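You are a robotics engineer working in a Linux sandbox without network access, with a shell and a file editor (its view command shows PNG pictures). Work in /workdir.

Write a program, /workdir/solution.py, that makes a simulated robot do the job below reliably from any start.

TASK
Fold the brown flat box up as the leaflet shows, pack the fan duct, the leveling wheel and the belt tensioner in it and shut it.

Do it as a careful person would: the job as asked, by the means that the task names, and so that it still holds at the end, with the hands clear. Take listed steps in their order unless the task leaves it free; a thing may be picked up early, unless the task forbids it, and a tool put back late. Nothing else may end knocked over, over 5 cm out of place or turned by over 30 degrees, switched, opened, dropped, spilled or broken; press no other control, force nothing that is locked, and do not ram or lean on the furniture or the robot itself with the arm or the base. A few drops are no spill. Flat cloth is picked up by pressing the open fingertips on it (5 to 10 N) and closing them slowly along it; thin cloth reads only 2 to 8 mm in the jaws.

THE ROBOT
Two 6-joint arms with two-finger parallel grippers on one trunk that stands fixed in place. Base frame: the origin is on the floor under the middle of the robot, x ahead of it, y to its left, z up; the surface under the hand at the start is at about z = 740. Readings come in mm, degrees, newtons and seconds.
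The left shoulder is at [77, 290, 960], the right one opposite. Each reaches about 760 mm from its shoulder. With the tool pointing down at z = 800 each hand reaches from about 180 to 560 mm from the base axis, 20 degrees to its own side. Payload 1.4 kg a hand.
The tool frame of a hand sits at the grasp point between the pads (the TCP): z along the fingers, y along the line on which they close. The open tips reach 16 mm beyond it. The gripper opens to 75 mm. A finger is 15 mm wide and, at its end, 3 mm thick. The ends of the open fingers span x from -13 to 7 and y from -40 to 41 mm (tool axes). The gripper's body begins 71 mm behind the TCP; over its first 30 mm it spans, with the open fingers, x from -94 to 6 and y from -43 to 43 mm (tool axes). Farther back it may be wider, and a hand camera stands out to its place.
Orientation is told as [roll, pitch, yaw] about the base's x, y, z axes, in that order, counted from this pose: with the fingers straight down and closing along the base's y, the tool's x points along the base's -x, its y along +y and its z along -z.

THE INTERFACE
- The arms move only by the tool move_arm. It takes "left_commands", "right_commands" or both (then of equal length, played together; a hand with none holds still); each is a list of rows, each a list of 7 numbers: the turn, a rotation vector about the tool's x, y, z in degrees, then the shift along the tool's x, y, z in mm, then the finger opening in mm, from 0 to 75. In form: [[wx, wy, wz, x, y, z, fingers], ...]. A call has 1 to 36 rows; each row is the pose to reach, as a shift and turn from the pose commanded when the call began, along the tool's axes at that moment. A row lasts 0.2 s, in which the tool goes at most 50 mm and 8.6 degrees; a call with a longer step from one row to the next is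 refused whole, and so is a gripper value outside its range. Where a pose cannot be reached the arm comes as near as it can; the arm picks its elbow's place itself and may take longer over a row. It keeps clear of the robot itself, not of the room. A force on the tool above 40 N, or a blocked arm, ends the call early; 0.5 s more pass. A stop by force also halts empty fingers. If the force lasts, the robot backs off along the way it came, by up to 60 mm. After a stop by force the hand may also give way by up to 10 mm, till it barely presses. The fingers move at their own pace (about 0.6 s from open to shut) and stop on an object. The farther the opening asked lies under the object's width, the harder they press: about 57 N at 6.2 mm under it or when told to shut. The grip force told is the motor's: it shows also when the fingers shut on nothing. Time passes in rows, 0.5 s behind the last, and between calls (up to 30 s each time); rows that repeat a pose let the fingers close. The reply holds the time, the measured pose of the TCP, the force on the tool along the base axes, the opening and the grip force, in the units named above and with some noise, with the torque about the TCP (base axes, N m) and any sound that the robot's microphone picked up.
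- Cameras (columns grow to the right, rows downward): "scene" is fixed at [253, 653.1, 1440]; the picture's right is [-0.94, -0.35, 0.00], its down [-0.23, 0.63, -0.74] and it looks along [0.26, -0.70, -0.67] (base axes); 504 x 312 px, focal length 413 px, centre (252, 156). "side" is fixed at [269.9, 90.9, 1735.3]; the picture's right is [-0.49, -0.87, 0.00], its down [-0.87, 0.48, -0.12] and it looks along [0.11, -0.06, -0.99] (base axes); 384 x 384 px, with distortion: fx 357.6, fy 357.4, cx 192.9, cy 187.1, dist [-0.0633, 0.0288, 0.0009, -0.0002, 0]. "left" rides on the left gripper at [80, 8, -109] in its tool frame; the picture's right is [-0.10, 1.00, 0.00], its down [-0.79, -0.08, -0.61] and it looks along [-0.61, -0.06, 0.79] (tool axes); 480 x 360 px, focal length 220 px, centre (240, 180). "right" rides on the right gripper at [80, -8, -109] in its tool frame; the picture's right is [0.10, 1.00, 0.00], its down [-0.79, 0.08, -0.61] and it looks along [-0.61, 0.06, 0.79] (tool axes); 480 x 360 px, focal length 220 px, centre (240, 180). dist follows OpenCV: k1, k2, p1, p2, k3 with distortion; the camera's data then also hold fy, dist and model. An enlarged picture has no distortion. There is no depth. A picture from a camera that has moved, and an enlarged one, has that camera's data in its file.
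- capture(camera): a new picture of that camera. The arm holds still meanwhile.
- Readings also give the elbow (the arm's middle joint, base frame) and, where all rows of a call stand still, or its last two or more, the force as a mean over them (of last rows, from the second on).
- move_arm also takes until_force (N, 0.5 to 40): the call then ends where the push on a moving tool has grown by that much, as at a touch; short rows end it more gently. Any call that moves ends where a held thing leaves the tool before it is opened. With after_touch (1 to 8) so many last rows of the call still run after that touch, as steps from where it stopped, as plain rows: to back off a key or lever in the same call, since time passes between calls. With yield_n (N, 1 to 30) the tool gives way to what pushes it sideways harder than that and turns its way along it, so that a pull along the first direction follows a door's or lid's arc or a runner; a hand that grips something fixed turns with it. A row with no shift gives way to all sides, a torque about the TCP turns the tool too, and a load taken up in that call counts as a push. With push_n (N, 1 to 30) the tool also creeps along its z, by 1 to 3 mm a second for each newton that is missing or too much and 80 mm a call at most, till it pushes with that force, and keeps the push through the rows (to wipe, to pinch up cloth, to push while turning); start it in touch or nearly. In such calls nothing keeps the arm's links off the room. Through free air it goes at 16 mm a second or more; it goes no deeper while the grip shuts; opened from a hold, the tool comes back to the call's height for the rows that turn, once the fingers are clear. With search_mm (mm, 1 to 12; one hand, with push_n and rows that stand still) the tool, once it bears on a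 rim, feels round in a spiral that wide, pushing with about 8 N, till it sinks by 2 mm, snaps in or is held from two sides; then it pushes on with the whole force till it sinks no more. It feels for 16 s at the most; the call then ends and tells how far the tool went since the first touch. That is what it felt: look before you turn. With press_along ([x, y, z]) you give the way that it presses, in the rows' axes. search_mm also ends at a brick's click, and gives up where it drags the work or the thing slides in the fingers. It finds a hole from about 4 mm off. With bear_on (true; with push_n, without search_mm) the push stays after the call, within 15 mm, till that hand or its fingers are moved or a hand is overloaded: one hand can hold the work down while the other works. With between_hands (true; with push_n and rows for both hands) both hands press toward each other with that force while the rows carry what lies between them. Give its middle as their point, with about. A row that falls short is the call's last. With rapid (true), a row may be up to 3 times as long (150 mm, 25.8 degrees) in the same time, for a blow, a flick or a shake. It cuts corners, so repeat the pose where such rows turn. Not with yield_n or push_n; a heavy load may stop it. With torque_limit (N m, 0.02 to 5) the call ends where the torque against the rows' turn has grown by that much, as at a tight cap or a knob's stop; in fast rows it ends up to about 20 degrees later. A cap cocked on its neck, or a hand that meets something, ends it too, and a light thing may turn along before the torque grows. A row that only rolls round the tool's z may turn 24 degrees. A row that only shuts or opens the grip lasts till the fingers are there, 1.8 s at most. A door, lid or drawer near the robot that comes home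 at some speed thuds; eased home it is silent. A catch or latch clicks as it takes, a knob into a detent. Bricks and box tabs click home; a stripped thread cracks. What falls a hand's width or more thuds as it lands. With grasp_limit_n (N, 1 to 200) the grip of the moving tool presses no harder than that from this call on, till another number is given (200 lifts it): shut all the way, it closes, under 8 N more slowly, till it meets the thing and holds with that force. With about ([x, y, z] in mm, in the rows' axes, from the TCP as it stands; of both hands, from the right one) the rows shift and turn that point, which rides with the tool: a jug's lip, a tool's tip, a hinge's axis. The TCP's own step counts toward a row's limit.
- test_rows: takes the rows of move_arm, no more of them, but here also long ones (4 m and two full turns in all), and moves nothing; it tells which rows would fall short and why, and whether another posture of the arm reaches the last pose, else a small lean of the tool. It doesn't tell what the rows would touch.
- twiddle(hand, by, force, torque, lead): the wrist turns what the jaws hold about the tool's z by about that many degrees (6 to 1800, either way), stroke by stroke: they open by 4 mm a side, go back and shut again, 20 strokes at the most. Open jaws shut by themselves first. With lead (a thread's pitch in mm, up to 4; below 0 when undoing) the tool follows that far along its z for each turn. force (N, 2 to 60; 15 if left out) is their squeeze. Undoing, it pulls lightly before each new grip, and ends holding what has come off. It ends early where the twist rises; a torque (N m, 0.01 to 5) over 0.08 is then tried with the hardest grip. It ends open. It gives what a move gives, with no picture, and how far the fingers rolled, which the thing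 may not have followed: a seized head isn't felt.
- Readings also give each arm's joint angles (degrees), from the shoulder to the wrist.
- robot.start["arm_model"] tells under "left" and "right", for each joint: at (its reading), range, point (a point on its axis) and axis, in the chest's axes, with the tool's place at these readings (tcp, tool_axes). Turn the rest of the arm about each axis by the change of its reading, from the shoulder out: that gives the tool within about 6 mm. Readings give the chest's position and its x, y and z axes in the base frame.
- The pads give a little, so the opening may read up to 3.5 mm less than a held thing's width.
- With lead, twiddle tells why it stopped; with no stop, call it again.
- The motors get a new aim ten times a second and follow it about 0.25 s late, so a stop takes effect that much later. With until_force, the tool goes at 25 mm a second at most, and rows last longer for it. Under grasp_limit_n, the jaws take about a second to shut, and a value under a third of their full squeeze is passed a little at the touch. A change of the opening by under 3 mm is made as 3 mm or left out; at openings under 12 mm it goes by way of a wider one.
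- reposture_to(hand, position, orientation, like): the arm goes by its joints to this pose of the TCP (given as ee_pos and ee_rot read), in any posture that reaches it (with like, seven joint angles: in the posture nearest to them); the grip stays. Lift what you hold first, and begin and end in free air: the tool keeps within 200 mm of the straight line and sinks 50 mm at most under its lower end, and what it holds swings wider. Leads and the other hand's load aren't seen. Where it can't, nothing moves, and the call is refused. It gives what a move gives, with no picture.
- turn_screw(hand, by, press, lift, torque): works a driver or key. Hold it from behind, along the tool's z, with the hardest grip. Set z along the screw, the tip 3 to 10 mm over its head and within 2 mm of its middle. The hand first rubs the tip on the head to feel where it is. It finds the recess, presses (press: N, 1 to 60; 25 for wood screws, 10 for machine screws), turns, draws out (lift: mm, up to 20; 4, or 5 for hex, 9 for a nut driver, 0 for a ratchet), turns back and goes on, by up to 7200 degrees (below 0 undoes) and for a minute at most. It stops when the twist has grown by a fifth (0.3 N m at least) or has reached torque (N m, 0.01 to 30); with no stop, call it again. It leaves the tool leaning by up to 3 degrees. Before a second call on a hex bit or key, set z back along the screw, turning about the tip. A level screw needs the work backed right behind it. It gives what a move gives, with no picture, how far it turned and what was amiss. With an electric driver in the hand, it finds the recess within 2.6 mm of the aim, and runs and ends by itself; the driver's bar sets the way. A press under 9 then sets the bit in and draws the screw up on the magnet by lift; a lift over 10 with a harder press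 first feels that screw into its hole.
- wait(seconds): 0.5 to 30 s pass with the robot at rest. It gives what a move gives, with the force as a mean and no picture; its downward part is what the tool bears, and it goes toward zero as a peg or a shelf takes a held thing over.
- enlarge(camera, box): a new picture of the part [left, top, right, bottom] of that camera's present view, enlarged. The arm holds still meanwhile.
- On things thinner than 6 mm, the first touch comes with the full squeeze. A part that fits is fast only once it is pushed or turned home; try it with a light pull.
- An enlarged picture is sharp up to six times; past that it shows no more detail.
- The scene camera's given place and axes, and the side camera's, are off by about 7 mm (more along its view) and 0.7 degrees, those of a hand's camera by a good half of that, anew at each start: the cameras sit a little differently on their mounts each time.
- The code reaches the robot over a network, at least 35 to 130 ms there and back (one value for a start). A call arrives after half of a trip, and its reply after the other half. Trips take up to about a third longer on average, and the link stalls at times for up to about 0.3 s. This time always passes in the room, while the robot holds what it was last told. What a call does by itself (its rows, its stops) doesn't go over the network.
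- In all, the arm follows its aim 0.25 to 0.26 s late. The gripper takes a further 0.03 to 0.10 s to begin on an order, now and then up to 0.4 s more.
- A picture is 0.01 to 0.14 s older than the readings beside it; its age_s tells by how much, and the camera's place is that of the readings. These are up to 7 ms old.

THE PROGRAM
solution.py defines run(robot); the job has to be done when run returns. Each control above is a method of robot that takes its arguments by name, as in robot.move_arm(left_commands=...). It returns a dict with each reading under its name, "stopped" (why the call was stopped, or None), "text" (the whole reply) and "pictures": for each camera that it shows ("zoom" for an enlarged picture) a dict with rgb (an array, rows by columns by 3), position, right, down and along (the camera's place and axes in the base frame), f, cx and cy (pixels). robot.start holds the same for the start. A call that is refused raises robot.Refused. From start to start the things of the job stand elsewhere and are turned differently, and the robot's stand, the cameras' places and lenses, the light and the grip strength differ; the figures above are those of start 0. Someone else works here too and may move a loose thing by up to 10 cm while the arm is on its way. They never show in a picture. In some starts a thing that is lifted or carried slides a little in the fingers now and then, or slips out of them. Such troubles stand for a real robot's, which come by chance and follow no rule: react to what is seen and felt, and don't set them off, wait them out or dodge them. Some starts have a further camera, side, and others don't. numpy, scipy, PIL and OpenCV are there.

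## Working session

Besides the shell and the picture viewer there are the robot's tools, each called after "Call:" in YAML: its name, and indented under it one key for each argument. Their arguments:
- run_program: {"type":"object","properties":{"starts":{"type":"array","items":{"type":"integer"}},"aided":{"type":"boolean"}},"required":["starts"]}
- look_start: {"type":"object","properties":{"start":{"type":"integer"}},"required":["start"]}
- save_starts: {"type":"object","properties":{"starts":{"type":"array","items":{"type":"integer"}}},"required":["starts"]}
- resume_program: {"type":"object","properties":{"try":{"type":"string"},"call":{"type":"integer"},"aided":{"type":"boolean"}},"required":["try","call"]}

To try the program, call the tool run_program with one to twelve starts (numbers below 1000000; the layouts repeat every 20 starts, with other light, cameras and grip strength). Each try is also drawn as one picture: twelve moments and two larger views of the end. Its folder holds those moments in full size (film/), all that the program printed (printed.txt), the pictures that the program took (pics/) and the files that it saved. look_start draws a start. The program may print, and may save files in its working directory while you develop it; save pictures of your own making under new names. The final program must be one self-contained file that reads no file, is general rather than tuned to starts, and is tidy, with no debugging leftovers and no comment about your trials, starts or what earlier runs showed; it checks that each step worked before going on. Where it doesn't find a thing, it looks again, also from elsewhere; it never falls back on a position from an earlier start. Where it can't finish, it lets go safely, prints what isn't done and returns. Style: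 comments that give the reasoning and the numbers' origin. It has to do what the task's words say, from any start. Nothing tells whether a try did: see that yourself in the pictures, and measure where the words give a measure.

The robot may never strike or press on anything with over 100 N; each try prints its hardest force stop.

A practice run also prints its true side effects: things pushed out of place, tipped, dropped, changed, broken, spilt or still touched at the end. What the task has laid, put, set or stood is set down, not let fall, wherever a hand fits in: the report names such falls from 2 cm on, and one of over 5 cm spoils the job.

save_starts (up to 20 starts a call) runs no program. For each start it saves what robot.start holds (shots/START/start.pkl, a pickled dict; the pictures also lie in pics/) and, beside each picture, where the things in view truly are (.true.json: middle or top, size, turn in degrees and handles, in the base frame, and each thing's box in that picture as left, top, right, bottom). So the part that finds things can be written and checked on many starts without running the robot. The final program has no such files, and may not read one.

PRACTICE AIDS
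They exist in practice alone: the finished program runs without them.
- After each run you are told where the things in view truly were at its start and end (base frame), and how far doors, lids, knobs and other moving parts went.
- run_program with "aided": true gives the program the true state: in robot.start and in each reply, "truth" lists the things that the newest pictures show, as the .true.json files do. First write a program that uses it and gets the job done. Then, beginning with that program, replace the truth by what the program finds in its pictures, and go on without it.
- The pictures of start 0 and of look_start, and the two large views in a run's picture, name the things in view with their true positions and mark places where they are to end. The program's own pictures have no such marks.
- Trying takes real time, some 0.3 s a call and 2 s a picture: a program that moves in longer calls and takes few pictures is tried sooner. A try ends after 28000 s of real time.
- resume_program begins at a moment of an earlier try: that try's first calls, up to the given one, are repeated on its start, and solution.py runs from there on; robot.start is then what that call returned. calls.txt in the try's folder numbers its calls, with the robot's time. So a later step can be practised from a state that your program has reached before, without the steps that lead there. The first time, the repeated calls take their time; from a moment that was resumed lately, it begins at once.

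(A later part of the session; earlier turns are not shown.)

```bash
cd /workdir; cat src/x_job.py
```

```text
SIDE = {'left': 1, 'right': -1}
HOLD = 24.0
class Job:
    def __init__(self, robot):
        self.robot, self.hands = robot, Hands(robot)
        self.box, self.angles = robot.box, {}

    def look(self, pics=HANDS):
        r = self.robot
        for h in pics: r.capture(camera=h)
        c = r.start['pictures']['scene']; d = apply(self.box, [40, 0, 30]) - c['position']
        u = c['cx'] + c['f'] * (d @ c['right']) / (d @ c['along']); v = c['cy'] + c['f'] * (d @ c['down']) / (d @ c['along'])
        u = np.clip(u, 130, 374); v = np.clip(v, 81, 231)
        r.enlarge(camera='scene', box=[int(u - 130), int(v - 80), int(u + 130), int(v + 80)])
        self.box, self.angles = r.box, dict(r.angles)
    def rep(self, tag, h=None, finger=0):
        o = ''
        if h: o = '%s%s' % (self.tip(h, finger).round().astype(int), (-self.box[:3, :3].T @ self.hands.last[h + '_force']).round().astype(int))
        print(tag, '#%d' % self.robot.n, o, self.robot.short())
    def tip(self, hand, finger=0):
        return apply(inv(self.box) @ self.hands.read(hand), [0, finger * self.hands.last[hand + '_finger_gap'] / 2, TIP])
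    def aim(self, hand, tip, R, force=(0, 0, 0), gap=0.0, finger=0):
        T = self.box @ pose(np.asarray(tip, float) - R @ [0, finger * gap / 2, TIP], R)
        return self.hands.arm[hand].pushing(T, self.box[:3, :3] @ force, self.hands.joints(hand)), gap
    def go(self, paths, **k):
        if not self.hands.go(paths, **k): raise Trouble('cut')
    def steer(self, hand, points, trim, gain=0.8, **k):
        # points: (tip, R, force, gap, finger); trim is updated in place
        self.go({hand: [self.aim(hand, np.add(p[0], trim), *p[1:]) for p in points]}, **{'mm': 10, **k})
        last = points[-1]
        e = np.array(last[0]) - self.tip(hand, last[4] if len(last) > 4 else 0)
        trim += gain * e
        trim *= min(1, 30 / max(np.linalg.norm(trim), 1e-6))
        return e
    def need(self, name, lo):
        if self.robot.angles[name] < lo: raise Trouble(name)
    def travel(self, **goals):
        self.go({h: self.hands.way_to(h, *g) for h, g in goals.items()}, mm=45, deg=8)
    def park(self, hand):
        return pose([330, 330 if hand == 'left' else -170, 950], DOWN), 30.0
    def carry(self, goal):
        a = self.angles['left side']
        P = panel_frame('left side', self.angles)
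        R = leaning(Y, 90 - a)
        p = apply(P, [24, 0, 0])
        A = lambda dz, g: self.aim('left', p - R[:, 2] * dz, R, gap=g)
        self.travel(right=self.park('right'), left=A(55, 40))
        self.go({'left': [A(0, 40), A(0, 0)]}, rest=2); self.rep('grip', 'left')
        start = self.box; path = []
        for s in np.linspace(0, 1, 8)[1:]:
            self.box = blend(start, goal, s); path.append(A(0, 0))
        self.go({'left': path}, mm=20, deg=6); self.rep('carried', 'left')
        self.go({'left': [A(0, 30)] * 2 + [A(70, 30)]}); self.look(); self.rep('free')

    def swing(self, crease, angles, panel, r, off, moment, inward=0.0, along=0.0):
        p = apply(panel_frame(panel, angles), [r, along, -off])
        C = panel_frame(crease, angles); axis = -C[:3, 1]
        radius = p - C[:3, 3]; radius -= axis * (radius @ axis)
        return p, moment * np.cross(axis, radius) / (radius @ radius) - inward * unit(radius)

    def drag(self, goal, yaw=0):
        R = leaning(Y, 0, yaw)
        A = lambda z, F=(0, 0, 0): self.aim('left', [0, 0, z], R, F, 75)
        self.go({'left': [A(80), A(8), A(3, [0, 0, -15])]})
        start = self.box; path = []
        for s in np.linspace(0, 1, 6)[1:]:
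            self.box = blend(start, goal, s); path.append(A(3, [0, 0, -15]))
        self.go({'left': path}, mm=15, deg=5)
        self.go({'left': [A(3), A(80)]}); self.look(()); self.rep('drag')

    def lever(self, hand, top):
        s, other = SIDE[hand], OTHER[hand]
        H = lambda z, F=0, back=0: self.aim(other, [0, -s * 96, z], leaning(-s * Y, 25), [0, s * back, -F])
        W = lambda y, z, F=(0, 0, 0): self.aim(hand, [0, s * y, z], leaning(s * Y, 12), np.multiply(F, [1, s, 1]), 50, s)
        self.go({other: [H(70)], hand: [W(140, 70)]})
        self.go({other: self.land(H, HOLD), hand: [W(138, 14), W(138, 7), W(138, 0, [0, 0, -4])]})
        N = 12
        def arc(a, N=N):
            c, n = cos_sin(a); ft = min(0.12 * a, 2) + 1
            return W(-86 + 206 * c, 3 + 206 * n, [0, -N * c - ft * n, -N * n + ft * c])
        self.go({other: [H(3, HOLD), H(3, HOLD, 4)], hand: [W(124, 0, [0, -4, -4]), W(120, 0, [0, -N, -4])]}, mm=12)
        self.go({hand: [arc(a) for a in np.linspace(0, top, 10)]}, mm=12); self.robot.wait(seconds=3); self.rep('lever', hand, s)
        self.go({hand: [arc(a) for a in np.linspace(top, 20, 4)] + [arc(12, 3), W(140, 55)]}, mm=25)
        self.go({other: [H(8), H(70)]}); self.look(); self.rep('free')

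    def holder(self, hand, xy, toward, yaw, lean=25):
        return lambda z, F=0, push=(0, 0, 0): self.aim(hand, [*xy, z], leaning(toward, lean, yaw), np.array(push, float) - F * Z)

    def bearing(self, crease, angles, panel, edge, r, R, moment):
        P = panel_frame(panel, angles)
        out, _, inward = -R[:, 2] @ P[:3, :3]
        slope = np.clip(inward / max(out, 0.1) + 0.17, 0, 1)
        contact = np.interp(slope, [0, 0.2], [r, edge])
        F = self.swing(crease, angles, panel, contact, 0, moment)[1]
        F -= P[:3, 0] * np.linalg.norm(F) * slope * 0.6
        tip = apply(P, [r, 0, -4 - (edge - r) * slope])
        tip[2] = max(tip[2], 10)
        return tip, R, F

    def side_up(self, hand):
        s, other, name = SIDE[hand], OTHER[hand], hand + ' side'
        H = self.holder(other, [0, -s * 15], -s * Y, 0)
        R = leaning(s * Y, 33)
        W = lambda y, z: self.aim(hand, [0, s * y, z], R)
        a0 = self.angles[name]
        def arc(a):
            k = np.clip((a - a0) / 14, 0, 1)
            return self.bearing(name, {name: a}, name, 43.5, np.interp(a, [100, 135], [27, 31]), leaning(s * Y, np.interp(a, [45, 80, 105, 140], [33, 14, 12, 30])), k * np.interp(a, [35, 60, 75, 90], [150, 250, 250, 175]))
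        self.go({other: [H(70)], hand: [W(140, 70)]})
        self.go({other: self.land(H, HOLD) + [H(3, HOLD, [0, 3 * s, 0])], hand: [W(138, 24)] * 4 + [W(135, 10), W(125, 10), W(114, 10)]}); self.rep('under', hand)
        trim = np.zeros(3)
        for A in ((a0 + 8, 40, 55, 65, 75), (90, 105, 118), (133, 148), (156,)):
            e = self.steer(hand, [arc(a) for a in A], trim, np.array([0, 0.4 * (A[-1] > 80), 0.8])); self.rep('%d %s %s' % (A[-1], e.round(), trim.round()), hand)
        self.robot.wait(seconds=3)
        self.go({hand: [W(70, 30), W(90, 40), W(115, 45), W(115, 70)], other: [H(3, HOLD)] * 4}, mm=25)
        self.go({other: [H(8), H(70)]}); self.look(); self.rep('free'); self.need(name, 70)

    def land(self, H, F):
        return [H(14), H(8), H(4, F / 4), H(3, F / 2), H(3, F * 0.8), H(3, F)]

    def ears_in(self, hand, end):
        s, other = SIDE[hand], OTHER[hand]      # the left hand works at the back (+x), the right at the front
        H = self.holder(other, [-48, 15], -X, -90, 32) if s > 0 else self.holder(other, [25, 25], X, -90)
        depth = np.linspace(0, 26, 5)
        shape = np.array([[x, y * (2.3 + 0.17 * d), -d] for d in depth for x in (7, -5 - 1.1 * d) for y in (1, -1)])
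        for which in HANDS[::-1]:
            name = '%s %s ear' % (which, end)
            def arc(a, load=1.0, clear=0):
                angles = {**self.angles, name: a}
                inward = panel_frame(name, angles)[:3, 2]
                toward = (s * X * (10 if s > 0 else 22) - 12 * inward) * [1, 1, 0]
                R = leaning(toward, np.linalg.norm(toward), 0 if s > 0 else SIDE[which] * min(a, 75))
                p, F = self.swing(name, angles, name, 34, 1.5 + clear, 55 * load * min(a / 30, 1))
                finger = shape @ R.T
                weight = np.exp(finger @ inward / 2.0)
                tip = p - (weight @ finger / weight.sum()) * [1, 1, 0]
                tip[2] = p[2] - 5
                return tip, R, F
            p0, R, _ = arc(0, 0, 12)
            if which == 'right':
                self.travel(**{other: H(70), hand: self.aim(hand, [*p0[:2], 75], R)})
                self.go({other: self.land(H, 14)})
            else: self.travel(**{hand: self.aim(hand, [*p0[:2], 75], R)})
            self.go({hand: [self.aim(hand, p0, R)]})
            trim = np.zeros(3)
            for A in ((0, 20, 40, 60), (80, 100, 120), (137, 152)):
                e = self.steer(hand, [arc(a) for a in A], trim, 0.6, mm=14); self.rep('%d %s' % (A[-1], e.round()), hand)
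            self.robot.wait(seconds=2.5)
            self.look((hand,)); self.rep('held')
            p1, R, _ = arc(140, 0, 10)
            self.go({hand: [self.aim(hand, p1, R), self.aim(hand, [*p1[:2], 75], R)]}, mm=25)
        self.go({other: [H(8), H(70)]}); self.look(); self.rep('free')

    def front_lift(self):
        H = self.holder('left', [25, 25], X, -90)
        R = leaning(-X, 12, -90)
        W = lambda p, F=(0, 0, 0): self.aim('right', p, R, F, 50, -1)
        self.travel(left=H(70), right=W([-175, 0, 70]))
        self.go({'left': self.land(H, HOLD), 'right': [W([-173, 0, 14]), W([-173, 0, 7]), W([-173, 0, 0], [0, 0, -4])]})
        N = 14
        self.go({'left': [H(3, HOLD), H(3, HOLD, [-5, 0, 0])], 'right': [W([-158, 0, 0], [4, 0, -4]), W([-153, 0, 0], [N, 0, -4])]}, mm=12); self.rep('push', 'right', -1)
        def arc(a, N=N):
            b = 0.7 * min(a, 14)
            p, F = self.swing('front wall', {'front wall': a, 'wall top': b, 'inner wall': b}, 'inner wall', 38, 0, 280 * min(a / 14, 1) + 90, N)
            return W(p + [0, 0, 1.5], F)
        for A in ((0, 5, 10), (15, 20), (25, 30), (35, 40)):
            self.go({'right': [arc(a) for a in A]}, mm=8); self.rep(A[-1], 'right', -1)
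        self.robot.wait(seconds=2)
        self.go({'right': [arc(30, 8), W([-160, 0, 45]), W([-178, 0, 50])]}, mm=20); self.look(); self.rep('off')

    def front_over(self):
        H = self.holder('left', [25, 25], X, -90)
        R = leaning(-X, 33, -90)
        W = lambda p, F=(0, 0, 0), R=R, g=0: self.aim('right', p, R, F, g, 1)
        a0 = self.angles['front wall']
        self.go({'right': [W([-178, 0, 50]), W([-178, 0, 50]), W([-172, 0, 10]), W([-148, 0, 10])], 'left': [H(3, HOLD, [-3, 0, 0])]}); self.rep('under', 'right', 1)
        def arc(a):
            k = np.clip((a - a0) / 14, 0, 1)
            return *self.bearing('front wall', {'front wall': a, 'wall top': 8 * k, 'inner wall': 8 * k}, 'inner wall', 42, 26, leaning(-X, np.interp(a, [30, 70], [33, 20]), -90), 230 * k), 0, 1
        trim = np.zeros(3)
        for A in ((a0 + 6, 30), (45, 60), (75, 88)):
            e = self.steer('right', [arc(a) for a in A], trim); self.rep('%d %s' % (A[-1], e.round()), 'right', 1)
        self.need('front wall', 65)
        def over(T, g, lean):
            P = panel_frame('inner wall', {'front wall': 90, 'wall top': T / 2, 'inner wall': T / 2})
            F = P[:3, 2] * 8 * min(T / 28, 1); F[0] = max(F[0], 0)
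            return apply(P, [28, 0, -2.5]), leaning(-X, lean, -90), F, g, 1
        for seq in (((25, 0, 20), (40, 10, 20)), ((55, 25, 20), (70, 45, 18)), ((85, 58, 16), (100, 58, 14)), ((110, 45, 12), (120, 36, 8))):
            e = self.steer('right', [over(*v) for v in seq], trim, mm=8, deg=3, rest=1); self.rep('%d %s g%d' % (seq[-1][0], e.round(), self.hands.last['right_finger_gap']), 'right', 1)
        y = trim[1]
        for x, z, g, lean, F in ((-36, 25, 31, 4, 8), (-36, 13, 31, 2, 4), (-58, 13, 0, 2, 0)):
            tip = [x, y, z] if g else [-63, y, z]
            self.go({'right': [self.aim('right', tip, leaning(-X, lean, -90), [0, 0, -F], g, 1)]}, mm=6, deg=3, rest=2); self.rep('x%d g%d' % (x, self.hands.last['right_finger_gap']), 'right', 1)
        R = leaning(-X, 2, -90)
        for lim, z, F in ((25, 13, 4), (12, 10, 8), (8, 6, 10), (8, 4, 12)):
            self.go({'right': [self.aim('right', [-63, y, z], R, [0, 0, -F])]}, mm=6, rest=3, grasp_limit_n=lim); self.rep('lim %d g%.1f f%.0f' % (lim, self.hands.last['right_finger_gap'], self.hands.last['right_grip_force']), 'right', 1)
        self.go({'right': [self.aim('right', [-63, y, 8], R, gap=20)]}, rest=2, grasp_limit_n=200); self.rep('open')
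        self.go({'right': [self.aim('right', [-63, 0, 15], R, gap=30), self.aim('right', [-63, 0, 80], R, gap=30)], 'left': [H(3, HOLD), H(3, HOLD)]}, mm=15)
        self.go({'left': [H(8), H(70)]}); self.look(); self.rep('free'); self.need('front wall', 85)

    def seat(self):
        R = leaning(Y, 0, -180)
        R = leaning(-X, 5, 0)
        W = lambda z, F=0: self.aim('right', [-62, 0, z], R, [0, 0, -F], 75)
        self.travel(left=self.park('left'), right=W(90))
        self.go({'right': [W(56), W(50)]}, rest=1); self.rep('over', 'right')
        for F in (8, 16, 26):
            self.go({'right': [W(46, F - 4), W(46, F)]}, rest=2); self.robot.capture(camera='right'); self.rep(F, 'right')
        self.go({'right': [W(52), W(100)]}); self.look(); self.rep('free')

    def tip_back(self):
        R = leaning(Y, 15, -90)
        G = lambda dz=0: pose(np.array([-63.2, 0, 22]) - R @ [0, 0, TIP + dz], R)
        self.travel(right=self.park('right'), left=(self.box @ G(60), 40))
        self.go({'left': [(self.box @ G(), 40), (self.box @ G(), 0)]}, rest=2); self.rep('grip', 'left')
        start, goal = self.box, on_table(350, 140, 90)
        self.go({'left': [(blend(start, goal, s) @ G(), 0) for s in np.linspace(0, 1, 5)[1:]]}, mm=20); self.box = goal
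        B = lambda a: (pose([0, 0, -3 * min(a / 20, 1)]) @ goal @ inv(folded({'back wall': a})['back wall']) @ G(), 0)
        for A in ((10, 20, 30, 40, 50, 60, 70, 78), (84,)):
            ok = self.hands.go({'left': [B(a) for a in A]}, mm=25, deg=7, rest=1)
            if not ok: break
        self.robot.wait(seconds=4)
        self.go({'left': [B(a) for a in range(70, -1, -10)]}, mm=25, deg=7); self.robot.capture(camera='scene'); self.rep('back')
        self.go({'left': [(goal @ G(), 40)] * 2 + [(goal @ G(70), 40)]}); self.look(); self.rep('free')

    def over_to(self, hand, T, gap, height=190):
        up = lambda P: pose([*P[:2, 3], max(P[2, 3], TABLE + height)], P[:3, :3])
        self.go({hand: [(up(self.hands.command[hand]), self.hands.gap[hand])]}, mm=45)
        way = self.hands.way_to(hand, T, gap)
        self.go({hand: [(up(P), g) for P, g in way[:-1]] + way[-1:]}, mm=45, deg=8)


    def on(self, hand, name, tip, toward, flip):
        w = unit([*toward, 0])
        def P(angles={}, back=0, gap=0):
            M = folded({**self.angles, **angles})[name]
            return self.box @ M @ pose(np.array([*tip, CARD / 2]) + w * (TIP + back), frame(-w, flip * np.cross(Z, w))), gap
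        return P

    def ramp(self, P, a, b, n, **k):
        return [P({key: a[key] + (b[key] - a[key]) * s for key in b}, **k) for s in np.linspace(0, 1, n + 1)[1:]]

    def take(self, hand, P, height=170):
        self.over_to(hand, *P(back=50, gap=45), height); self.look((hand,))
        self.go({hand: [P(gap=45), P()]}, mm=25, rest=2); self.rep('grip')

    def leave(self, hand, P):
        self.go({hand: [P(gap=28)] * 2 + [P(back=55, gap=28)]}, mm=25); self.look((hand,)); self.rep('free')

    def slide(self, hand, P, *goals):
        path = []
        for goal in goals:
            start = self.box
            for s in np.linspace(0, 1, 5)[1:]:
                self.box = blend(start, goal, s); path.append(P())
        self.go({hand: path}, mm=25, deg=7)

    def wall_grip(self):
        R = leaning(Y, 0, -180)
        return lambda back=0, gap=0: (self.box @ pose([-20, -81.5, 20 + TIP + back], R), gap)

    def wing(self, hand):
        G = self.wall_grip()
        if hand == 'left':
            self.take('left', G, 120)
            self.slide('left', G, on_table(450, 230, 150), on_table(450, 250, 200), on_table(420, 260, 242))
        else:
            self.slide('left', G, on_table(455, 250, 266))
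        self.look(()); self.rep('slid')
        s, name = SIDE[hand], hand + ' lid wing'
        P = self.on('right', name, (203, s * 103), (0.966, s * 0.26), -s)
        self.take('right', P, 200)
        peak = {name: 165, 'back wall': 41}; rest = {name: 92, 'back wall': 39}
        self.angles.setdefault(name, 0)
        self.go({'right': self.ramp(P, self.angles, peak, 10)}, rest=1)
        self.look(('right',)); self.rep('peak'); print(self.hands.last['right_ft_torque']); self.robot.wait(seconds=4)
        self.go({'right': self.ramp(P, peak, rest, 4)}); self.angles.update(rest)
        self.leave('right', P)

    def home(self):
        G = self.wall_grip()
        self.over_to('right', *self.park('right'), 200)
        self.slide('left', G, on_table(450, 250, 200), on_table(450, 230, 150), on_table(370, 150, 108))
        self.leave('left', G)

    def flap(self):
        H = self.holder('right', [-15, 10], [-1, 0.3, 0], -90, 28)
        P = self.on('left', 'lid flap', (248, 0), (1, 0), 1)
        self.angles.setdefault('lid flap', 0); self.angles.setdefault('lid', 0)
        self.take('left', P, 200)
        self.over_to('right', *H(70), 110); self.go({'right': self.land(H, 16)})
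        peak = {'back wall': 16, 'lid': 0, 'lid flap': 120}; rest = {'back wall': 33, 'lid': 0, 'lid flap': 65}
        self.go({'left': self.ramp(P, self.angles, peak, 10)}, rest=1)
        self.look(); self.rep('peak', 'left'); self.robot.wait(seconds=3)
        self.go({'left': self.ramp(P, peak, rest, 5)}); self.angles.update(rest)
        self.leave('left', P)

    def fork(self):
        H = self.holder('right', [-15, 10], [-1, 0.3, 0], -90, 28)
        self.go({'right': [H(8), H(70)]}); self.over_to('right', *self.park('right'), 120)
        self.look()

    def shut(self):
        g = 55
        def heel(x, z, lean, F=0):
            R = leaning(-X, lean, 180)
            return np.array([x, 0, z]) + 5 * R[:, 0], R, [0, 0, -F], g
        H = lambda *a: self.aim('right', *heel(*a))
        self.over_to('right', *H(-105, 75, 36), 110)
        trim = np.zeros(3)
        e = self.steer('right', [heel(-96, 29, 36)], trim); self.rep('front %s' % e.round(), 'right')
        e = self.steer('right', [heel(-73, 29, 36)], trim, 0.0); self.look(('right',)); self.rep('pushed %s' % e.round(), 'right')
        x = self.tip('right')[0] + trim[0] + 5.7 + 4
        self.go({'right': [H(x - 20, 31, 36), H(x - 20, 55, 36), H(x, 55, 36), H(x, 48, 36), H(x, 45, 36, 4), H(x, 45, 36, 10), H(x, 45, 36, 16)]}, rest=1); self.look(('right',)); self.rep('pressed', 'right')
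        b0, l0, f0 = self.angles['back wall'], self.angles['lid'], self.angles['lid flap']
        R = leaning(X, 8, -90)
        def corner(b, l, back=0, f=2, up=0):
            p = apply(panel_frame('lid', {'back wall': b, 'lid': l}), [123, 0, 0])
            return self.aim('left', p + [7 + back, 0, -22 + up], R, [-f, 0, 0])
        def face(b, l, f, r, lean):
            P = panel_frame('lid', {'back wall': b, 'lid': l})
            return apply(P, [r, 0, -2]), leaning(X, lean, -90), f * P[:3, 2]
        L = lambda *a: self.aim('left', *face(*a))
        self.over_to('left', *corner(b0, l0, 18, 0, 60), 190)
        self.go({'left': [corner(b0, l0, 18, 0), corner(b0, l0, 0, 0)] + [corner(b0 + (75 - b0) * s, l0 + (12 - l0) * s) for s in np.linspace(0, 1, 6)[1:]]}, mm=20); self.look(()); self.rep('90', 'left'); self.rep('', 'right')
        r = 65
        self.go({'left': [L(85, 20, 2, 105, 15), L(90, 30, 2, 90, 25), L(90, 45, 2.5, 75, 42), L(90, 64, 3, r, 57)]}, mm=15); self.look(('right',)); self.rep(154, 'left')
        for lean in (24, 10):
            self.go({'right': [H(x, 45, a, 16) for a in (lean + 7, lean)], 'left': [L(90, 64, 3, r, 57)]}, deg=3, rest=1); self.look(('right',)); self.rep('lean %d' % lean, 'right')
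        for P in ((90, 74, 5), (90, 82, 8)):
            self.go({'left': [L(*P, r, 57)]}, mm=4, rest=1); self.look(('right',)); self.rep(P, 'left')
        self.go({'right': [H(x, 45, 10, 8), H(x, 46, 12), H(x - 10, 52, 18), H(x - 40, 70, 30)]}, mm=10); self.look(('right',)); self.rep('holder off', 'left')
        if self.angles['lid flap'] < 75 or self.angles['lid'] < 76: raise Trouble('flap')
        for P in ((90, 88, 8), (90, 92, 14)):
            self.go({'left': [L(*P, r, 57)]}, mm=3, rest=2); self.look(('right',)); self.rep(P, 'left')
        self.robot.wait(seconds=3)
        self.go({'left': [L(90, 92, 7, r, 57)] + [L(90, l, 0, r, 57) for l in (92, 84, 72, 50)]}, mm=4); self.look(); self.rep('free')
        for _ in range(2): self.robot.wait(seconds=15); self.look(('right',)); self.rep('later')
```

```bash
cd /workdir; cat src/y_run.py src/z_dev.py src/zz_main.py; echo ------; cat dev/fake.py dev/d2.py; echo -----; cat dev/vis.py; echo -----; cat dev/v7.py; echo ----; cat dev/p1.py; echo; cat dev/plan.py
```

```text
def stages(j):
    return [('drag', lambda: j.drag(on_table(340, 158, -3))), ('leverR', lambda: j.lever('right', 47)), ('leverL', lambda: j.lever('left', 50)),
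        ('sideL', lambda: j.side_up('left')), ('sideR', lambda: j.side_up('right')),
        ('turn', lambda: j.carry(on_table(335, 170, 80))),
        ('earsB', lambda: j.ears_in('left', 'back')), ('earsF', lambda: j.ears_in('right', 'front')),
        ('flift', j.front_lift), ('fover', j.front_over),
        ('seat', j.seat), ('tip', j.tip_back),
        ('wingL', lambda: j.wing('left')), ('wingR', lambda: j.wing('right')), ('home', j.home), ('flap', j.flap), ('fork', j.fork), ('shut', j.shut), ('end', lambda: None)]
import pickle, os
np.set_printoptions(precision=1, suppress=True, linewidth=200)
SHORT={'left side':'LS','right side':'RS','front wall':'FW','wall top':'WT','inner wall':'IW','back wall':'BW','lid':'LID','lid flap':'LF','left front ear':'LFE','right front ear':'RFE','left back ear':'LBE','right back ear':'RBE','left lid wing':'LW','right lid wing':'RW'}
class Spy:
    """dev only: counts calls, logs everything, keeps the truth"""
    def __init__(s, robot):
        s.r, s.start, s.Refused = robot, robot.start, robot.Refused
        s.n, s.log, s.angles, s.box, s.things = 0, [], {}, None, {}
        s.note(robot.start); s.last = robot.start
    def note(s, r):
        s.fresh = []
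        for t in r.get('truth') or []:
            s.things[t['name']] = t
            if 'now' in t: s.angles[t['name'][15:]] = t['now']; s.fresh.append(t['name'][15:])
            if t['name'] == 'brown flat box': s.box = on_table(*t['centre'][:2], t['yaw'] + 90); s.tilt = t['tilt']
    def __getattr__(s, k):
        f = getattr(s.r, k)
        def call(**kw):
            r = f(**kw); s.n += 1; s.note(r)
            if 'left_ee_pos' in r: s.last = r
            s.log.append(dict(n=s.n, call=k, kw=kw, reply=r, last={a: b for a, b in s.last.items() if a not in ('pictures', 'truth', 'text')}))
            for key in r:
                if any(w in key for w in ('sound', 'hear', 'micro', 'left the', 'slip')): print('  ~', s.n, key, r[key])
            return r
        return call
    def short(s):
        if s.box is None: return ''
        return 'box %d %d %d t%d ' % (*s.box[:2, 3], yaw_of(s.box), s.tilt) + ' '.join('%s %.0f' % (SHORT[k], s.angles[k]) for k in SHORT if k in s.fresh and abs(s.angles[k]) > 2.5 and not (s.angles.get('wall top', 0) > 82 and s.angles.get('inner wall', 0) > 85 and SHORT[k] in 'LS RS FW WT IW LFE RFE LBE RBE'.split()))
def run(robot):
    ck = None
    if RESUME:
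        ck = pickle.load(open('/workdir/runs/%s/ck_%s.pkl' % RESUME, 'rb'))
        st = dict(ck['start']); st.update({k: v for k, v in robot.start.items() if k != 'pictures'})
        class R:
            def __getattr__(s, k): return st if k == 'start' else getattr(robot, k)
        spy = Spy(R()); spy.n = ck['n']; spy.angles = ck['angles']; spy.box = ck['box']; spy.tilt = 0
    else: spy = Spy(robot)
    j = Job(spy)
    if ck:
        j.hands.command, j.hands.gap, j.hands.last = ck['command'], ck['gap'], ck['last']
        for k, v in ck['job'].items(): setattr(j, k, v)
    on = not RESUME
    try:
        for name, f in stages(j):
            if RESUME and name == RESUME[1]: on = True
            if not on: continue
            pickle.dump(dict(start=spy.start, n=spy.n, angles=spy.angles, box=spy.box, command=j.hands.command, gap=j.hands.gap, last=j.hands.last,
                job={k: v for k, v in vars(j).items() if k not in ('robot', 'hands', 'eyes')}), open('ck_%s.pkl' % name, 'wb'))
            print('==', name, 'call', spy.n, 't', j.hands.last['time_s'])
            f()
            if name == STOP: break
    except Trouble as e:
        print('TROUBLE', e, spy.short())
    finally:
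        pickle.dump(spy.log, open('log.pkl', 'wb'))
        print('.' * 3000 if QUIET else '')
------
exec(open('/workdir/dev/plan.py').read())
class Fake:
    """kinematic stand-in: plays rows, reports reach and clearances"""
    Refused = RuntimeError
    def __init__(s, start, last=None):
        s.start = start; s.state = dict(last or start); s.job = None; s.n = 0; s.verbose = True; s.skip = (); s.worst = 999; s.t = 0; s.notes = []
        s.q = {h: np.array(s.state[h + '_joint angles'])[JOINTS] for h in HANDS}
        s.T = {h: pose(s.state[h + '_ee_pos'], (lambda r: rot(Z, r[2]) @ rot(Y, r[1]) @ rot(X, r[0]) @ DOWN)(s.state[h + '_ee_rot'])) for h in HANDS}
        s.g = {h: s.state[h + '_finger_gap'] for h in HANDS}
    def move_arm(s, left_commands=None, right_commands=None, **k):
        import traceback
        s.n += 1; cmd = {h: c for h, c in zip(HANDS, (left_commands, right_commands)) if c}
        T0 = dict(s.T); dmin = 999; bad = set(); mm = 99; rr = 0; r0 = 999; n = len(next(iter(cmd.values()))); s.t += 0.2 * n + 0.6
        for i in range(n):
            for h, c in cmd.items():
                T = T0[h] @ pose(c[i][3:6], turn(c[i][:3])); st = inv(s.T[h]) @ T
                if np.linalg.norm(st[:3, 3]) > 50.01 or np.linalg.norm(turn_of(st[:3, :3])) > 8.6: bad.add('STEP')
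                s.T[h], s.g[h] = T, c[i][6]
                s.q[h], e, m, reach = ik(h, T, s.q[h]); mm = min(mm, m); rr = max(rr, reach); r0 = min(r0, reach)
                if e > 1.5: bad.add('%s IK' % h)
            if i % 2 and i < n - 1: continue
            for h in cmd:
                if s.job is not None and s.job.box is not None:
                    bad |= {h[0] + ':' + x for x in hits(s.T[h], s.g[h], s.job.box, s.job.angles, m=0)}
            dmin = min(dmin, apart(*[cloud(h, s.T[h], s.q[h], s.g[h]) for h in HANDS]))
        fr = [f for f in traceback.extract_stack() if f.name not in ('go', 'move_arm', 'call', '<module>', 'steer', '<lambda>')]
        where = ' '.join('%s:%d' % (f.name, f.lineno) for f in fr[-2:])
        line = '  %3d %-34s rows %2d apart %3.0f margin %2.0f reach %3.0f-%3.0f %s' % (s.n, where, n, dmin, mm, r0, rr, ' '.join(sorted(x.replace(' ', '_') for x in bad)))
        s.notes.append((where, dmin, mm, rr, bad, line))
        if s.verbose: print(line)
        return s.reply()
    def reply(s):
        r = dict(s.state); r['stopped'] = None
        for h in HANDS:
            e = Rotation.from_matrix(s.T[h][:3, :3] @ DOWN.T).as_euler('xyz', degrees=True)
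            r.update({h + '_ee_pos': s.T[h][:3, 3], h + '_ee_rot': e, h + '_finger_gap': s.g[h], h + '_joint angles': np.insert(s.q[h], 2, 0), h + '_force': np.zeros(3)})
        r['time_s'] = s.t
        return r
    def wait(s, seconds): s.t += seconds; return s.reply()
    def capture(s, **k): return {}
    enlarge = capture
    def short(s): return ''
exec(open('/workdir/dev/fake.py').read())
exec(compile(open('/workdir/src/x_job.py').read(),'x','exec'))
ck=pickle.load(open('/workdir/runs/036_start0/ck_shut.pkl','rb'))
f=Fake(st,ck['last']); f.box=ck['box']; j=Job(f); f.job=j; j.hands.last=ck['last']; j.hands.command=dict(f.T); j.hands.gap=dict(f.g); j.angles=dict(ck['job']['angles'])
j.look=lambda *a:None; j.rep=lambda *a:None
Arm.pushing=lambda s,T,F,q:T
j.angles["lid flap"]=65; j.shut()
-----
import pickle, time, sys, json
for f in ('a_geo','b_arm','c_box','d_eyes'): exec(compile(open('/workdir/src/%s.py'%f).read(),f,'exec'))
np.set_printoptions(precision=1, suppress=True, linewidth=200)
class Rb:
    def __init__(s,start): s.start=start
def snap(H,hand,data): return Picture(data,hand,H)
def true_box(things):
    d={t['name']:t for t in things}; t=d['brown flat box']; yaw=t['yaw']+90
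    # refine the rounded figures with the pivots
    A=[];B=[]
    for n in ('left side','right side','front wall','back wall'):
        if 'brown flat box '+n in d: A.append(PANELS[n][1]);B.append(d['brown flat box '+n]['pivot'][:2])
    if all(abs(v.get('now',0))<1 for v in things):
        for n in CREASES:
            if 'brown flat box '+n in d and n not in('left side','right side','front wall','back wall') and 'wing' not in n: A.append(PANELS[n][1]);B.append(d['brown flat box '+n]['pivot'][:2])
    A=np.array(A+[(0,0)]);B=np.array(B+[t['centre'][:2]])
    r=least_squares(lambda x:np.r_[(apply(on_table(*x),np.c_[A,0*A[:,0]])[:,:2]-B).ravel(),x[2]-yaw],[*t['centre'][:2],yaw])
    return r.x
def draw(E,p,state,text='',k=1):
    im=cv2.resize(p.rgb,None,fx=k,fy=k,interpolation=cv2.INTER_CUBIC); px,n,o,_=E.edges(p,state); off=E.offsets(p,px,n,o,3)
    for u,oo,f in zip(px,o,off):
        good=abs(f)<2
        cv2.circle(im,tuple((((u+.5)*k-.5)*16).astype(int)),20,((0,255,0) if oo else (0,200,255)) if good else ((255,0,0) if oo else (255,0,255)),-1,cv2.LINE_AA,4)
    cv2.putText(im,text,(3,im.shape[0]-6),0,.45,(255,255,0),1,cv2.LINE_AA); return im
def mosaic(tiles,out='v/a.png',cols=4):
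    tiles=tiles+[tiles[0]*0]*(-len(tiles)%cols)
    cv2.imwrite('/workdir/'+out,np.vstack([np.hstack(tiles[i:i+cols]) for i in range(0,len(tiles),cols)])[...,::-1])

def err(E,p,x): return p.readings[p.hand][1]@x[E.ERROR[p.hand]]
def calibrated(s):
    L=pickle.load(open(f'/workdir/runs/049_start{s}/log.pkl','rb')); S=L['start']; H=Hands(Rb(S)); E=Eyes(H); pics=[]
    for e in L['log']:
        if e['call']=='capture':
            h=e['kw']['camera']; H.last=e['last']; pics.append(snap(H,h,e['reply']['pictures'][h])); pics[-1].gap=H.last[h+'_finger_gap']
    H.last=S
    for h in HANDS:
        for p in [p for p in pics if p.hand==h and p.gap>74]+[snap(H,h,S['pictures'][h])]:
            if E.calibrate(p)[0]: break
        else: print('no cal',h)
    E.state[:3]=true_box(S['truth']); E.spread[:3,:3]=np.diag([.1,.1,.01])
    return E,H,pics
def drift(E,mm=1.0,deg=0.2):
    for h in HANDS: E.spread[E.ERROR[h],E.ERROR[h]]+=np.diag([0,0,0]+[deg**2]*3+[mm**2]*3)
-----
exec(open('/workdir/dev/vis.py').read())
SH=dict(zip(CREASES,'FW WT IW BW LID LF LS LFE LBE LW RS RFE RBE RW'.split()))
E,H,pics=calibrated(0)
for p in pics:
    drift(E,2,.4); E.state,E.spread,n=E.fit([p],E.state,(30,30,24,18,12,8,6,4,3,3))
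rng=np.random.default_rng(0); ang={}; tiles=[]
for r,lo,hi in (('024',0,131),('029',132,146),('033',147,178),('034',179,199),('035',200,216),('044',217,222),('048',223,999)):
    L=pickle.load(open(f'/workdir/runs/{r}_start0/log.pkl','rb'))
    groups=[]
    for e in L:
        if not lo<=e['n']<=hi: continue
        if e['call'] in('capture','enlarge'):
            if groups and groups[-1][-1]['n']==e['n']-1: groups[-1].append(e)
            else: groups.append([e])
    for g in groups:
        ps=[]; tilt=0
        for e in g:
            for t in e['reply'].get('truth') or []:
                if 'now' in t: ang[t['name'][15:]]=t['now']
                if t['name']=='brown flat box': box=true_box(e['reply']['truth']); tilt=t['tilt']
            h=e['kw']['camera']; H.last=e['last']
            if e['call']=='capture' and h in HANDS: ps.append(snap(H,h,e['reply']['pictures'][h]))
        if not ps or tilt>3: continue
        tr=np.r_[box,[ang.get(k,0) for k in CREASES]]
        sd=np.r_[.6,.6,.4,[1 for a in tr[3:]]]
        drift(E,2,.4); E.state[:17]=tr; E.spread[:17]=0; E.spread[:,:17]=0; E.spread[:17,:17]=np.diag(sd**2)
        t=time.time(); x,P,n=E.fit(ps,E.state); t=time.time()-t; s=np.sqrt(np.diag(P))
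        if 0: print(g[0]['n'],''.join(p.hand[0] for p in ps),'%d/%d'%n,x[:3]-tr[:3],' '.join('%s%.0f:%+.0f(%.0f)'%(SH[k],tr[3+i],x[3+i]-tr[3+i],s[3+i]) for i,k in enumerate(CREASES) if sd[3+i]>1 and s[3+i]<3.5),'%.2f'%t)
        tiles+=[draw(E,p,x,str(g[0]['n'])) for p in ps]
        E.state,E.spread=x,P; B=rot(Z,-tr[2]); print(g[0]['n'],' '.join('%s %d,%d,%d/%d,%d,%d'%(p.hand[0],*(B@err(E,p,x)[:3]).round(),*(B@err(E,p,x)[3:]).round()) for p in ps),end=' | ')
#(tiles[4:20]); mosaic(tiles[20:36],'v/b.png'); mosaic(tiles[36:],'v/c.png')
----
exec(open('/workdir/dev/vis.py').read())
DIRS=np.array([cos_sin(a) for a in range(0,360,15)])
TEST={'fan duct':lambda rg,gb:(rg<-0.35)&(gb>-0.3),'leveling wheel':lambda rg,gb:rg>0.55,'belt tensioner':lambda rg,gb:(gb-rg>0.32)&(rg>-0.12)&(gb>0.45)}
obs={n:[] for n in TEST}
for s in range(20):
    S=pickle.load(open(f'shots/{s}/start.pkl','rb')); H=Hands(Rb(S)); E=Eyes(H)
    th=json.load(open(f'shots/{s}/pics/000_left.true.json'))['things']; T={t['name']:t for t in th}
    E.state[:3]=true_box(th); E.spread[:3,:3]=np.diag([.1,.1,.01])
    for h in HANDS:
        p=snap(H,h,S['pictures'][h]); E.calibrate(p)
        x,P,n=E.fit([p],E.state,(30,30,24,18,12,8,6,4,3,3)); cam=E.camera(p,x)
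        if n[0]<60: continue
        for name,f in TEST.items():
            t=T[name]; u,d=p.project(cam,t['centre'])
            m=np.uint8(f(p.level[...,0]-p.level[...,1],p.level[...,1]-p.level[...,2])); m=cv2.morphologyEx(m,cv2.MORPH_OPEN,np.ones((2,2)),anchor=(0,0)) if 0 else m
            k,lab,st,ce=cv2.connectedComponentsWithStats(m)
            c=[i for i in range(1,k) if np.linalg.norm(ce[i]-u)<30 and st[i,4]>15]
            if not c: continue
            px=np.argwhere(np.isin(lab,c))[:,::-1].astype(float); ext=px[(px@DIRS.T).argmax(0)]+3*DIRS
            hands=[moved(q,E.true(h,p.readings[h],x)) for q in p.solids[h]]
            if not p.holds(ext,1).all() or np.isfinite(cast(cam[:3,3],p.rays(cam,ext),hands)).any(): continue
            obs[name].append((p,cam,t,(px@DIRS.T).max(0)))
shape={'fan duct':(lambda v:np.array([(x,s*y,z) for x,y,zs in((-v[0],v[1],(0,19)),(v[2],v[1],(0,19)),(v[0],v[3],(v[5],v[4]))) for s in(1,-1) for z in zs]),[22,24,2,15,19,0]),
 'leveling wheel':(lambda v:np.array([(v[0]*cos_sin(a)[0],v[0]*cos_sin(a)[1],z) for a in range(0,360,10) for z in(0,18)]),[23]),
 'belt tensioner':(lambda v:np.array(block((-v[0],v[0]),(-v[1],v[1]),(0,18))),[14,28])}
for name,(f,v0) in shape.items():
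    O=obs[name]; k=len(v0)
    def res(z):
        out=[]
        for i,(p,cam,t,sup) in enumerate(O):
            d=z[k+1+3*i:k+4+3*i]
            M=pose([t['centre'][0]+d[0],t['centre'][1]+d[1],744],rot(Z,t['yaw']+90+d[2]))
            out+=[(p.project(cam,apply(M,f(z[:k])))[0]@DIRS.T).max(0)+z[k]-sup,d/[5,5,2]]
        return np.concatenate(out+[(z[:k]-v0)/3])
    r=least_squares(res,np.r_[v0,0,np.zeros(3*len(O))],loss='soft_l1'); print(name,len(O),r.x[:k+1],'rms %.2f'%np.sqrt(np.mean(r.fun**2)),np.std(r.x[k+1:].reshape(-1,3),0))
    D=r.x[k+1:].reshape(-1,3); R=r.fun[:-k].reshape(len(O),-1)[:,:24]
    if 'belt' in name: print(' '.join('%s(%.0f,%.0f|%.1f)'%(o[0].hand[0],*d[:2],np.sqrt(np.mean(e**2))) for o,d,e in zip(O,D,R)))

import pickle, itertools
for f in ('a_geo','b_arm','c_box'): exec(open('/workdir/src/%s.py'%f).read())
np.set_printoptions(precision=1, suppress=True, linewidth=200)
st=pickle.load(open('/workdir/shots/0/start.pkl','rb'))
ARM={h:Arm(st,h) for h in HANDS}
def grid(name,step=5):
    o=np.array(PANELS[name][3],np.float32)
    lo,hi=o.min(0),o.max(0)
    g=np.array([(x,y) for x in np.arange(lo[0],hi[0],step) for y in np.arange(lo[1],hi[1],step) if cv2.pointPolygonTest(o,(float(x),float(y)),False)>=0])
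    e=np.vstack([a+(b-a)*np.linspace(0,1,int(np.linalg.norm(b-a)/3)+2)[:,None] for a,b in zip(o,np.roll(o,1,0))])
    g=np.vstack([g,e]); return np.c_[g,np.full(len(g),1.5)]
GRID={n:grid(n) for n in PANELS}
def inside(p,gap,m=0):
    x,y,d=p[:,0],np.abs(p[:,1]),16-p[:,2]
    t=np.interp(d,[0,30,70],[2.3,7.5,25])
    fin=(d>-m)&(d<87)&(x<7+m)&(x>np.maximum(-98,-5-1.3*d)-m*1.4)&(y>gap/2-m)&(y<gap/2+t+m)
    body=(d>85-m)&(d<150)&(x>-94-m)&(x<6+m)&(y<44+m)
    wr=(d>=150)&(d<290)&(np.hypot(x+44,y)<42+m)
    cam=(d>105-m)&(d<145+m)&(x>0)&(x<100+m)&(y<np.where(x>55,28,14)+m)
    return fin|body|wr|cam
def hull(gap):
    g=np.stack(np.meshgrid(np.arange(-100,105,8.),np.arange(-64,65,8.),16-np.arange(0,290,8.)),-1).reshape(-1,3)
    g=g[inside(g,gap,2)&~inside(g,gap,-10)]
    return np.vstack([g,[[x,s*(gap/2+1),16] for x in(-5,7) for s in (1,-1)]])
HULL={g:hull(g) for g in (0,40,75)}
SLABM=18
def slab(P):
    d=np.maximum(np.abs(P-[45,0,830])-[123,400,30],0); return np.linalg.norm(d,axis=1).min()
def box_slab(box,ang):
    M=folded(ang); return min(slab(apply(box@M[n],GRID[n][-60:])) for n in ('lid','lid flap','left lid wing','right lid wing'))
def hits(T,gap,box,ang,skip=(),m=3):
    M=folded(ang); Ti=inv(T)@box
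    out=[n for n in PANELS if n not in skip and inside(apply(Ti@M[n],GRID[n]),gap,m).any()]
    P=apply(T,HULL[min(HULL,key=lambda g:abs(g-gap))][:-4])
    if P[:,2].min()<742 : out.append('table')
    if slab(P)<SLABM: out.append('slab')
    if np.hypot(P[:,0]+43,P[:,1]).min()<45: out.append('mast')
    for y in (300,-300):
        if ((np.hypot(P[:,0]-60,P[:,1]-y)<85)&(P[:,2]<1010)).any(): out.append('base')
    return out
def links(hand,q):
    a=ARM[hand]; T=a.chest; pts=[]
    for point,axis,angle in zip(a.points,a.axes,q-a.zero):
        pts.append(apply(T,point)); R=turn(axis*angle); T=T@pose(point-R@point,R)
    return np.array(pts)
def cloud(hand,T,q,gap):
    L=links(hand,q); s=np.linspace(0,1,10)[:,None]
    arm=np.vstack([L[1]+(L[2]-L[1])*s,L[2]+(L[3]-L[2])*s])
    return apply(T,HULL[min(HULL,key=lambda g:abs(g-gap))][::3]),arm
from scipy.spatial.distance import cdist
def apart(A,B):
    return min(cdist(A[0],B[0]).min(),cdist(A[0],B[1]).min()-38,cdist(A[1],B[0]).min()-38,cdist(A[1],B[1]).min()-76)
def ik(hand,T,q=None):
    a=ARM[hand]
    if q is None:
        w=apply(T,[-44,0,-200]); s=1 if hand=='left' else -1
        j1=-np.degrees(np.arctan2(w[1]-s*300,w[0]-60)); best=None
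        for j7 in (0,80,-80):
            q0=np.array([j1,20,88,70,90,j7]); r=a.solve(T,q0)
            if best is None or r[1]<best[1]: best=r
            if r[1]<0.3: break
        q,e=best
    else: q,e=a.solve(T,q)
    marg=np.minimum(q-a.range[:,0],a.range[:,1]-q)
    L=links(hand,q); reach=np.linalg.norm(L[3]-L[1])
    return q,e,marg.min(),reach
```

```bash
cd /workdir; ls runs; ls runs/048_start0 | head -30; cat runs/048_start0/printed.txt | head -150; nproc; free -g
```

```text
002_start0
003_start0
004_start0
005_start0
006_start0
007_start0
008_start0
009_start0
010_start0
011_start0
012_start0
013_start0
014_start0
015_start0
016_start0
017_start0
018_start0
019_start0
020_start0
021_start0
022_start0
023_start0
024_start0
025_start0
026_start0
027_start0
028_start0
029_start0
030_start0
031_start0
032_start0
033_start0
034_start0
035_start0
036_start0
037_start0
038_start0
039_start0
040_start0
041_start0
042_start0
043_start0
044_start0
045_start0
046_start0
047_start0
048_start0
049_start0
049_start1
049_start15
049_start3
049_start5
049_start6
calls.txt
ck_end.pkl
ck_shut.pkl
film
film.png
log.pkl
pics
printed.txt
solution.py
== shut call 222 t 338.7
front [ 1.  1. -2.] #225 [-93  -1  34][1 0 0] box 380 150 109 t0 LF 65 LW 91 RW 89
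pushed [ 0. -1. -0.] #228 [-74   8  32][ 1 -3 -1] box 381 156 112 t0 LF 65 LW 91 RW 89
pressed #231 [-63   3  48][  1  -2 -18] box 381 157 112 t0 LF 65 LW 91 RW 89
90 #235 [ 87   0 146][-2 -2  0] box 381 157 112 t0 BW 78 LID 7 LF 67 LW 91 RW 89
 #235 [-63   3  48][  1  -2 -18] box 381 157 112 t0 BW 78 LID 7 LF 67 LW 91 RW 89
154 #238 [ 7  0 77][ 1  2 -1] box 381 157 112 t0 BW 91 LID 62 LF 67 LW 91 RW 89
lean 24 #241 [-62   3  47][  2  -2 -17] box 381 157 112 t0 BW 90 LID 61 LF 76 LW 91 RW 89
lean 10 #244 [-62   4  46][  3  -3 -17] box 381 157 112 t0 BW 91 LID 59 LF 92 LW 91 RW 89
(90, 74, 5) #247 [ 7  1 77][ -9  -2 -12] box 381 157 112 t0 BW 91 LID 60 LF 94 LW 91 RW 89
(90, 82, 8) #250 [ 6  0 54][-3  2 -7] box 381 157 112 t0 BW 88 LID 83 LF 107 LW 91 RW 89
holder off #253 [ 7  0 47][-1  0 -4] box 381 157 113 t0 BW 87 LID 92 LF 87 LW 91 RW 89
(90, 88, 8) #256 [ 6  0 42][-1  0 -7] box 381 157 113 t0 BW 89 LID 94 LF 86 LW 91 RW 89
(90, 92, 14) #259 [ 5  0 40][ -1   0 -15] box 381 157 113 t0 BW 90 LID 93 LF 88 LW 91 RW 89
free #264  box 381 157 113 t0 BW 87 LID 95 LF 85 LW 91 RW 89
later #267  box 381 157 113 t0 BW 87 LID 95 LF 85 LW 91 RW 89
later #270  box 381 157 113 t0 BW 87 LID 95 LF 85 LW 91 RW 89
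== end call 270 t 384.6

2
               total        used        free      shared  buff/cache   available
Mem:               3           0           3           0           0           3
Swap:              0           0           0
```

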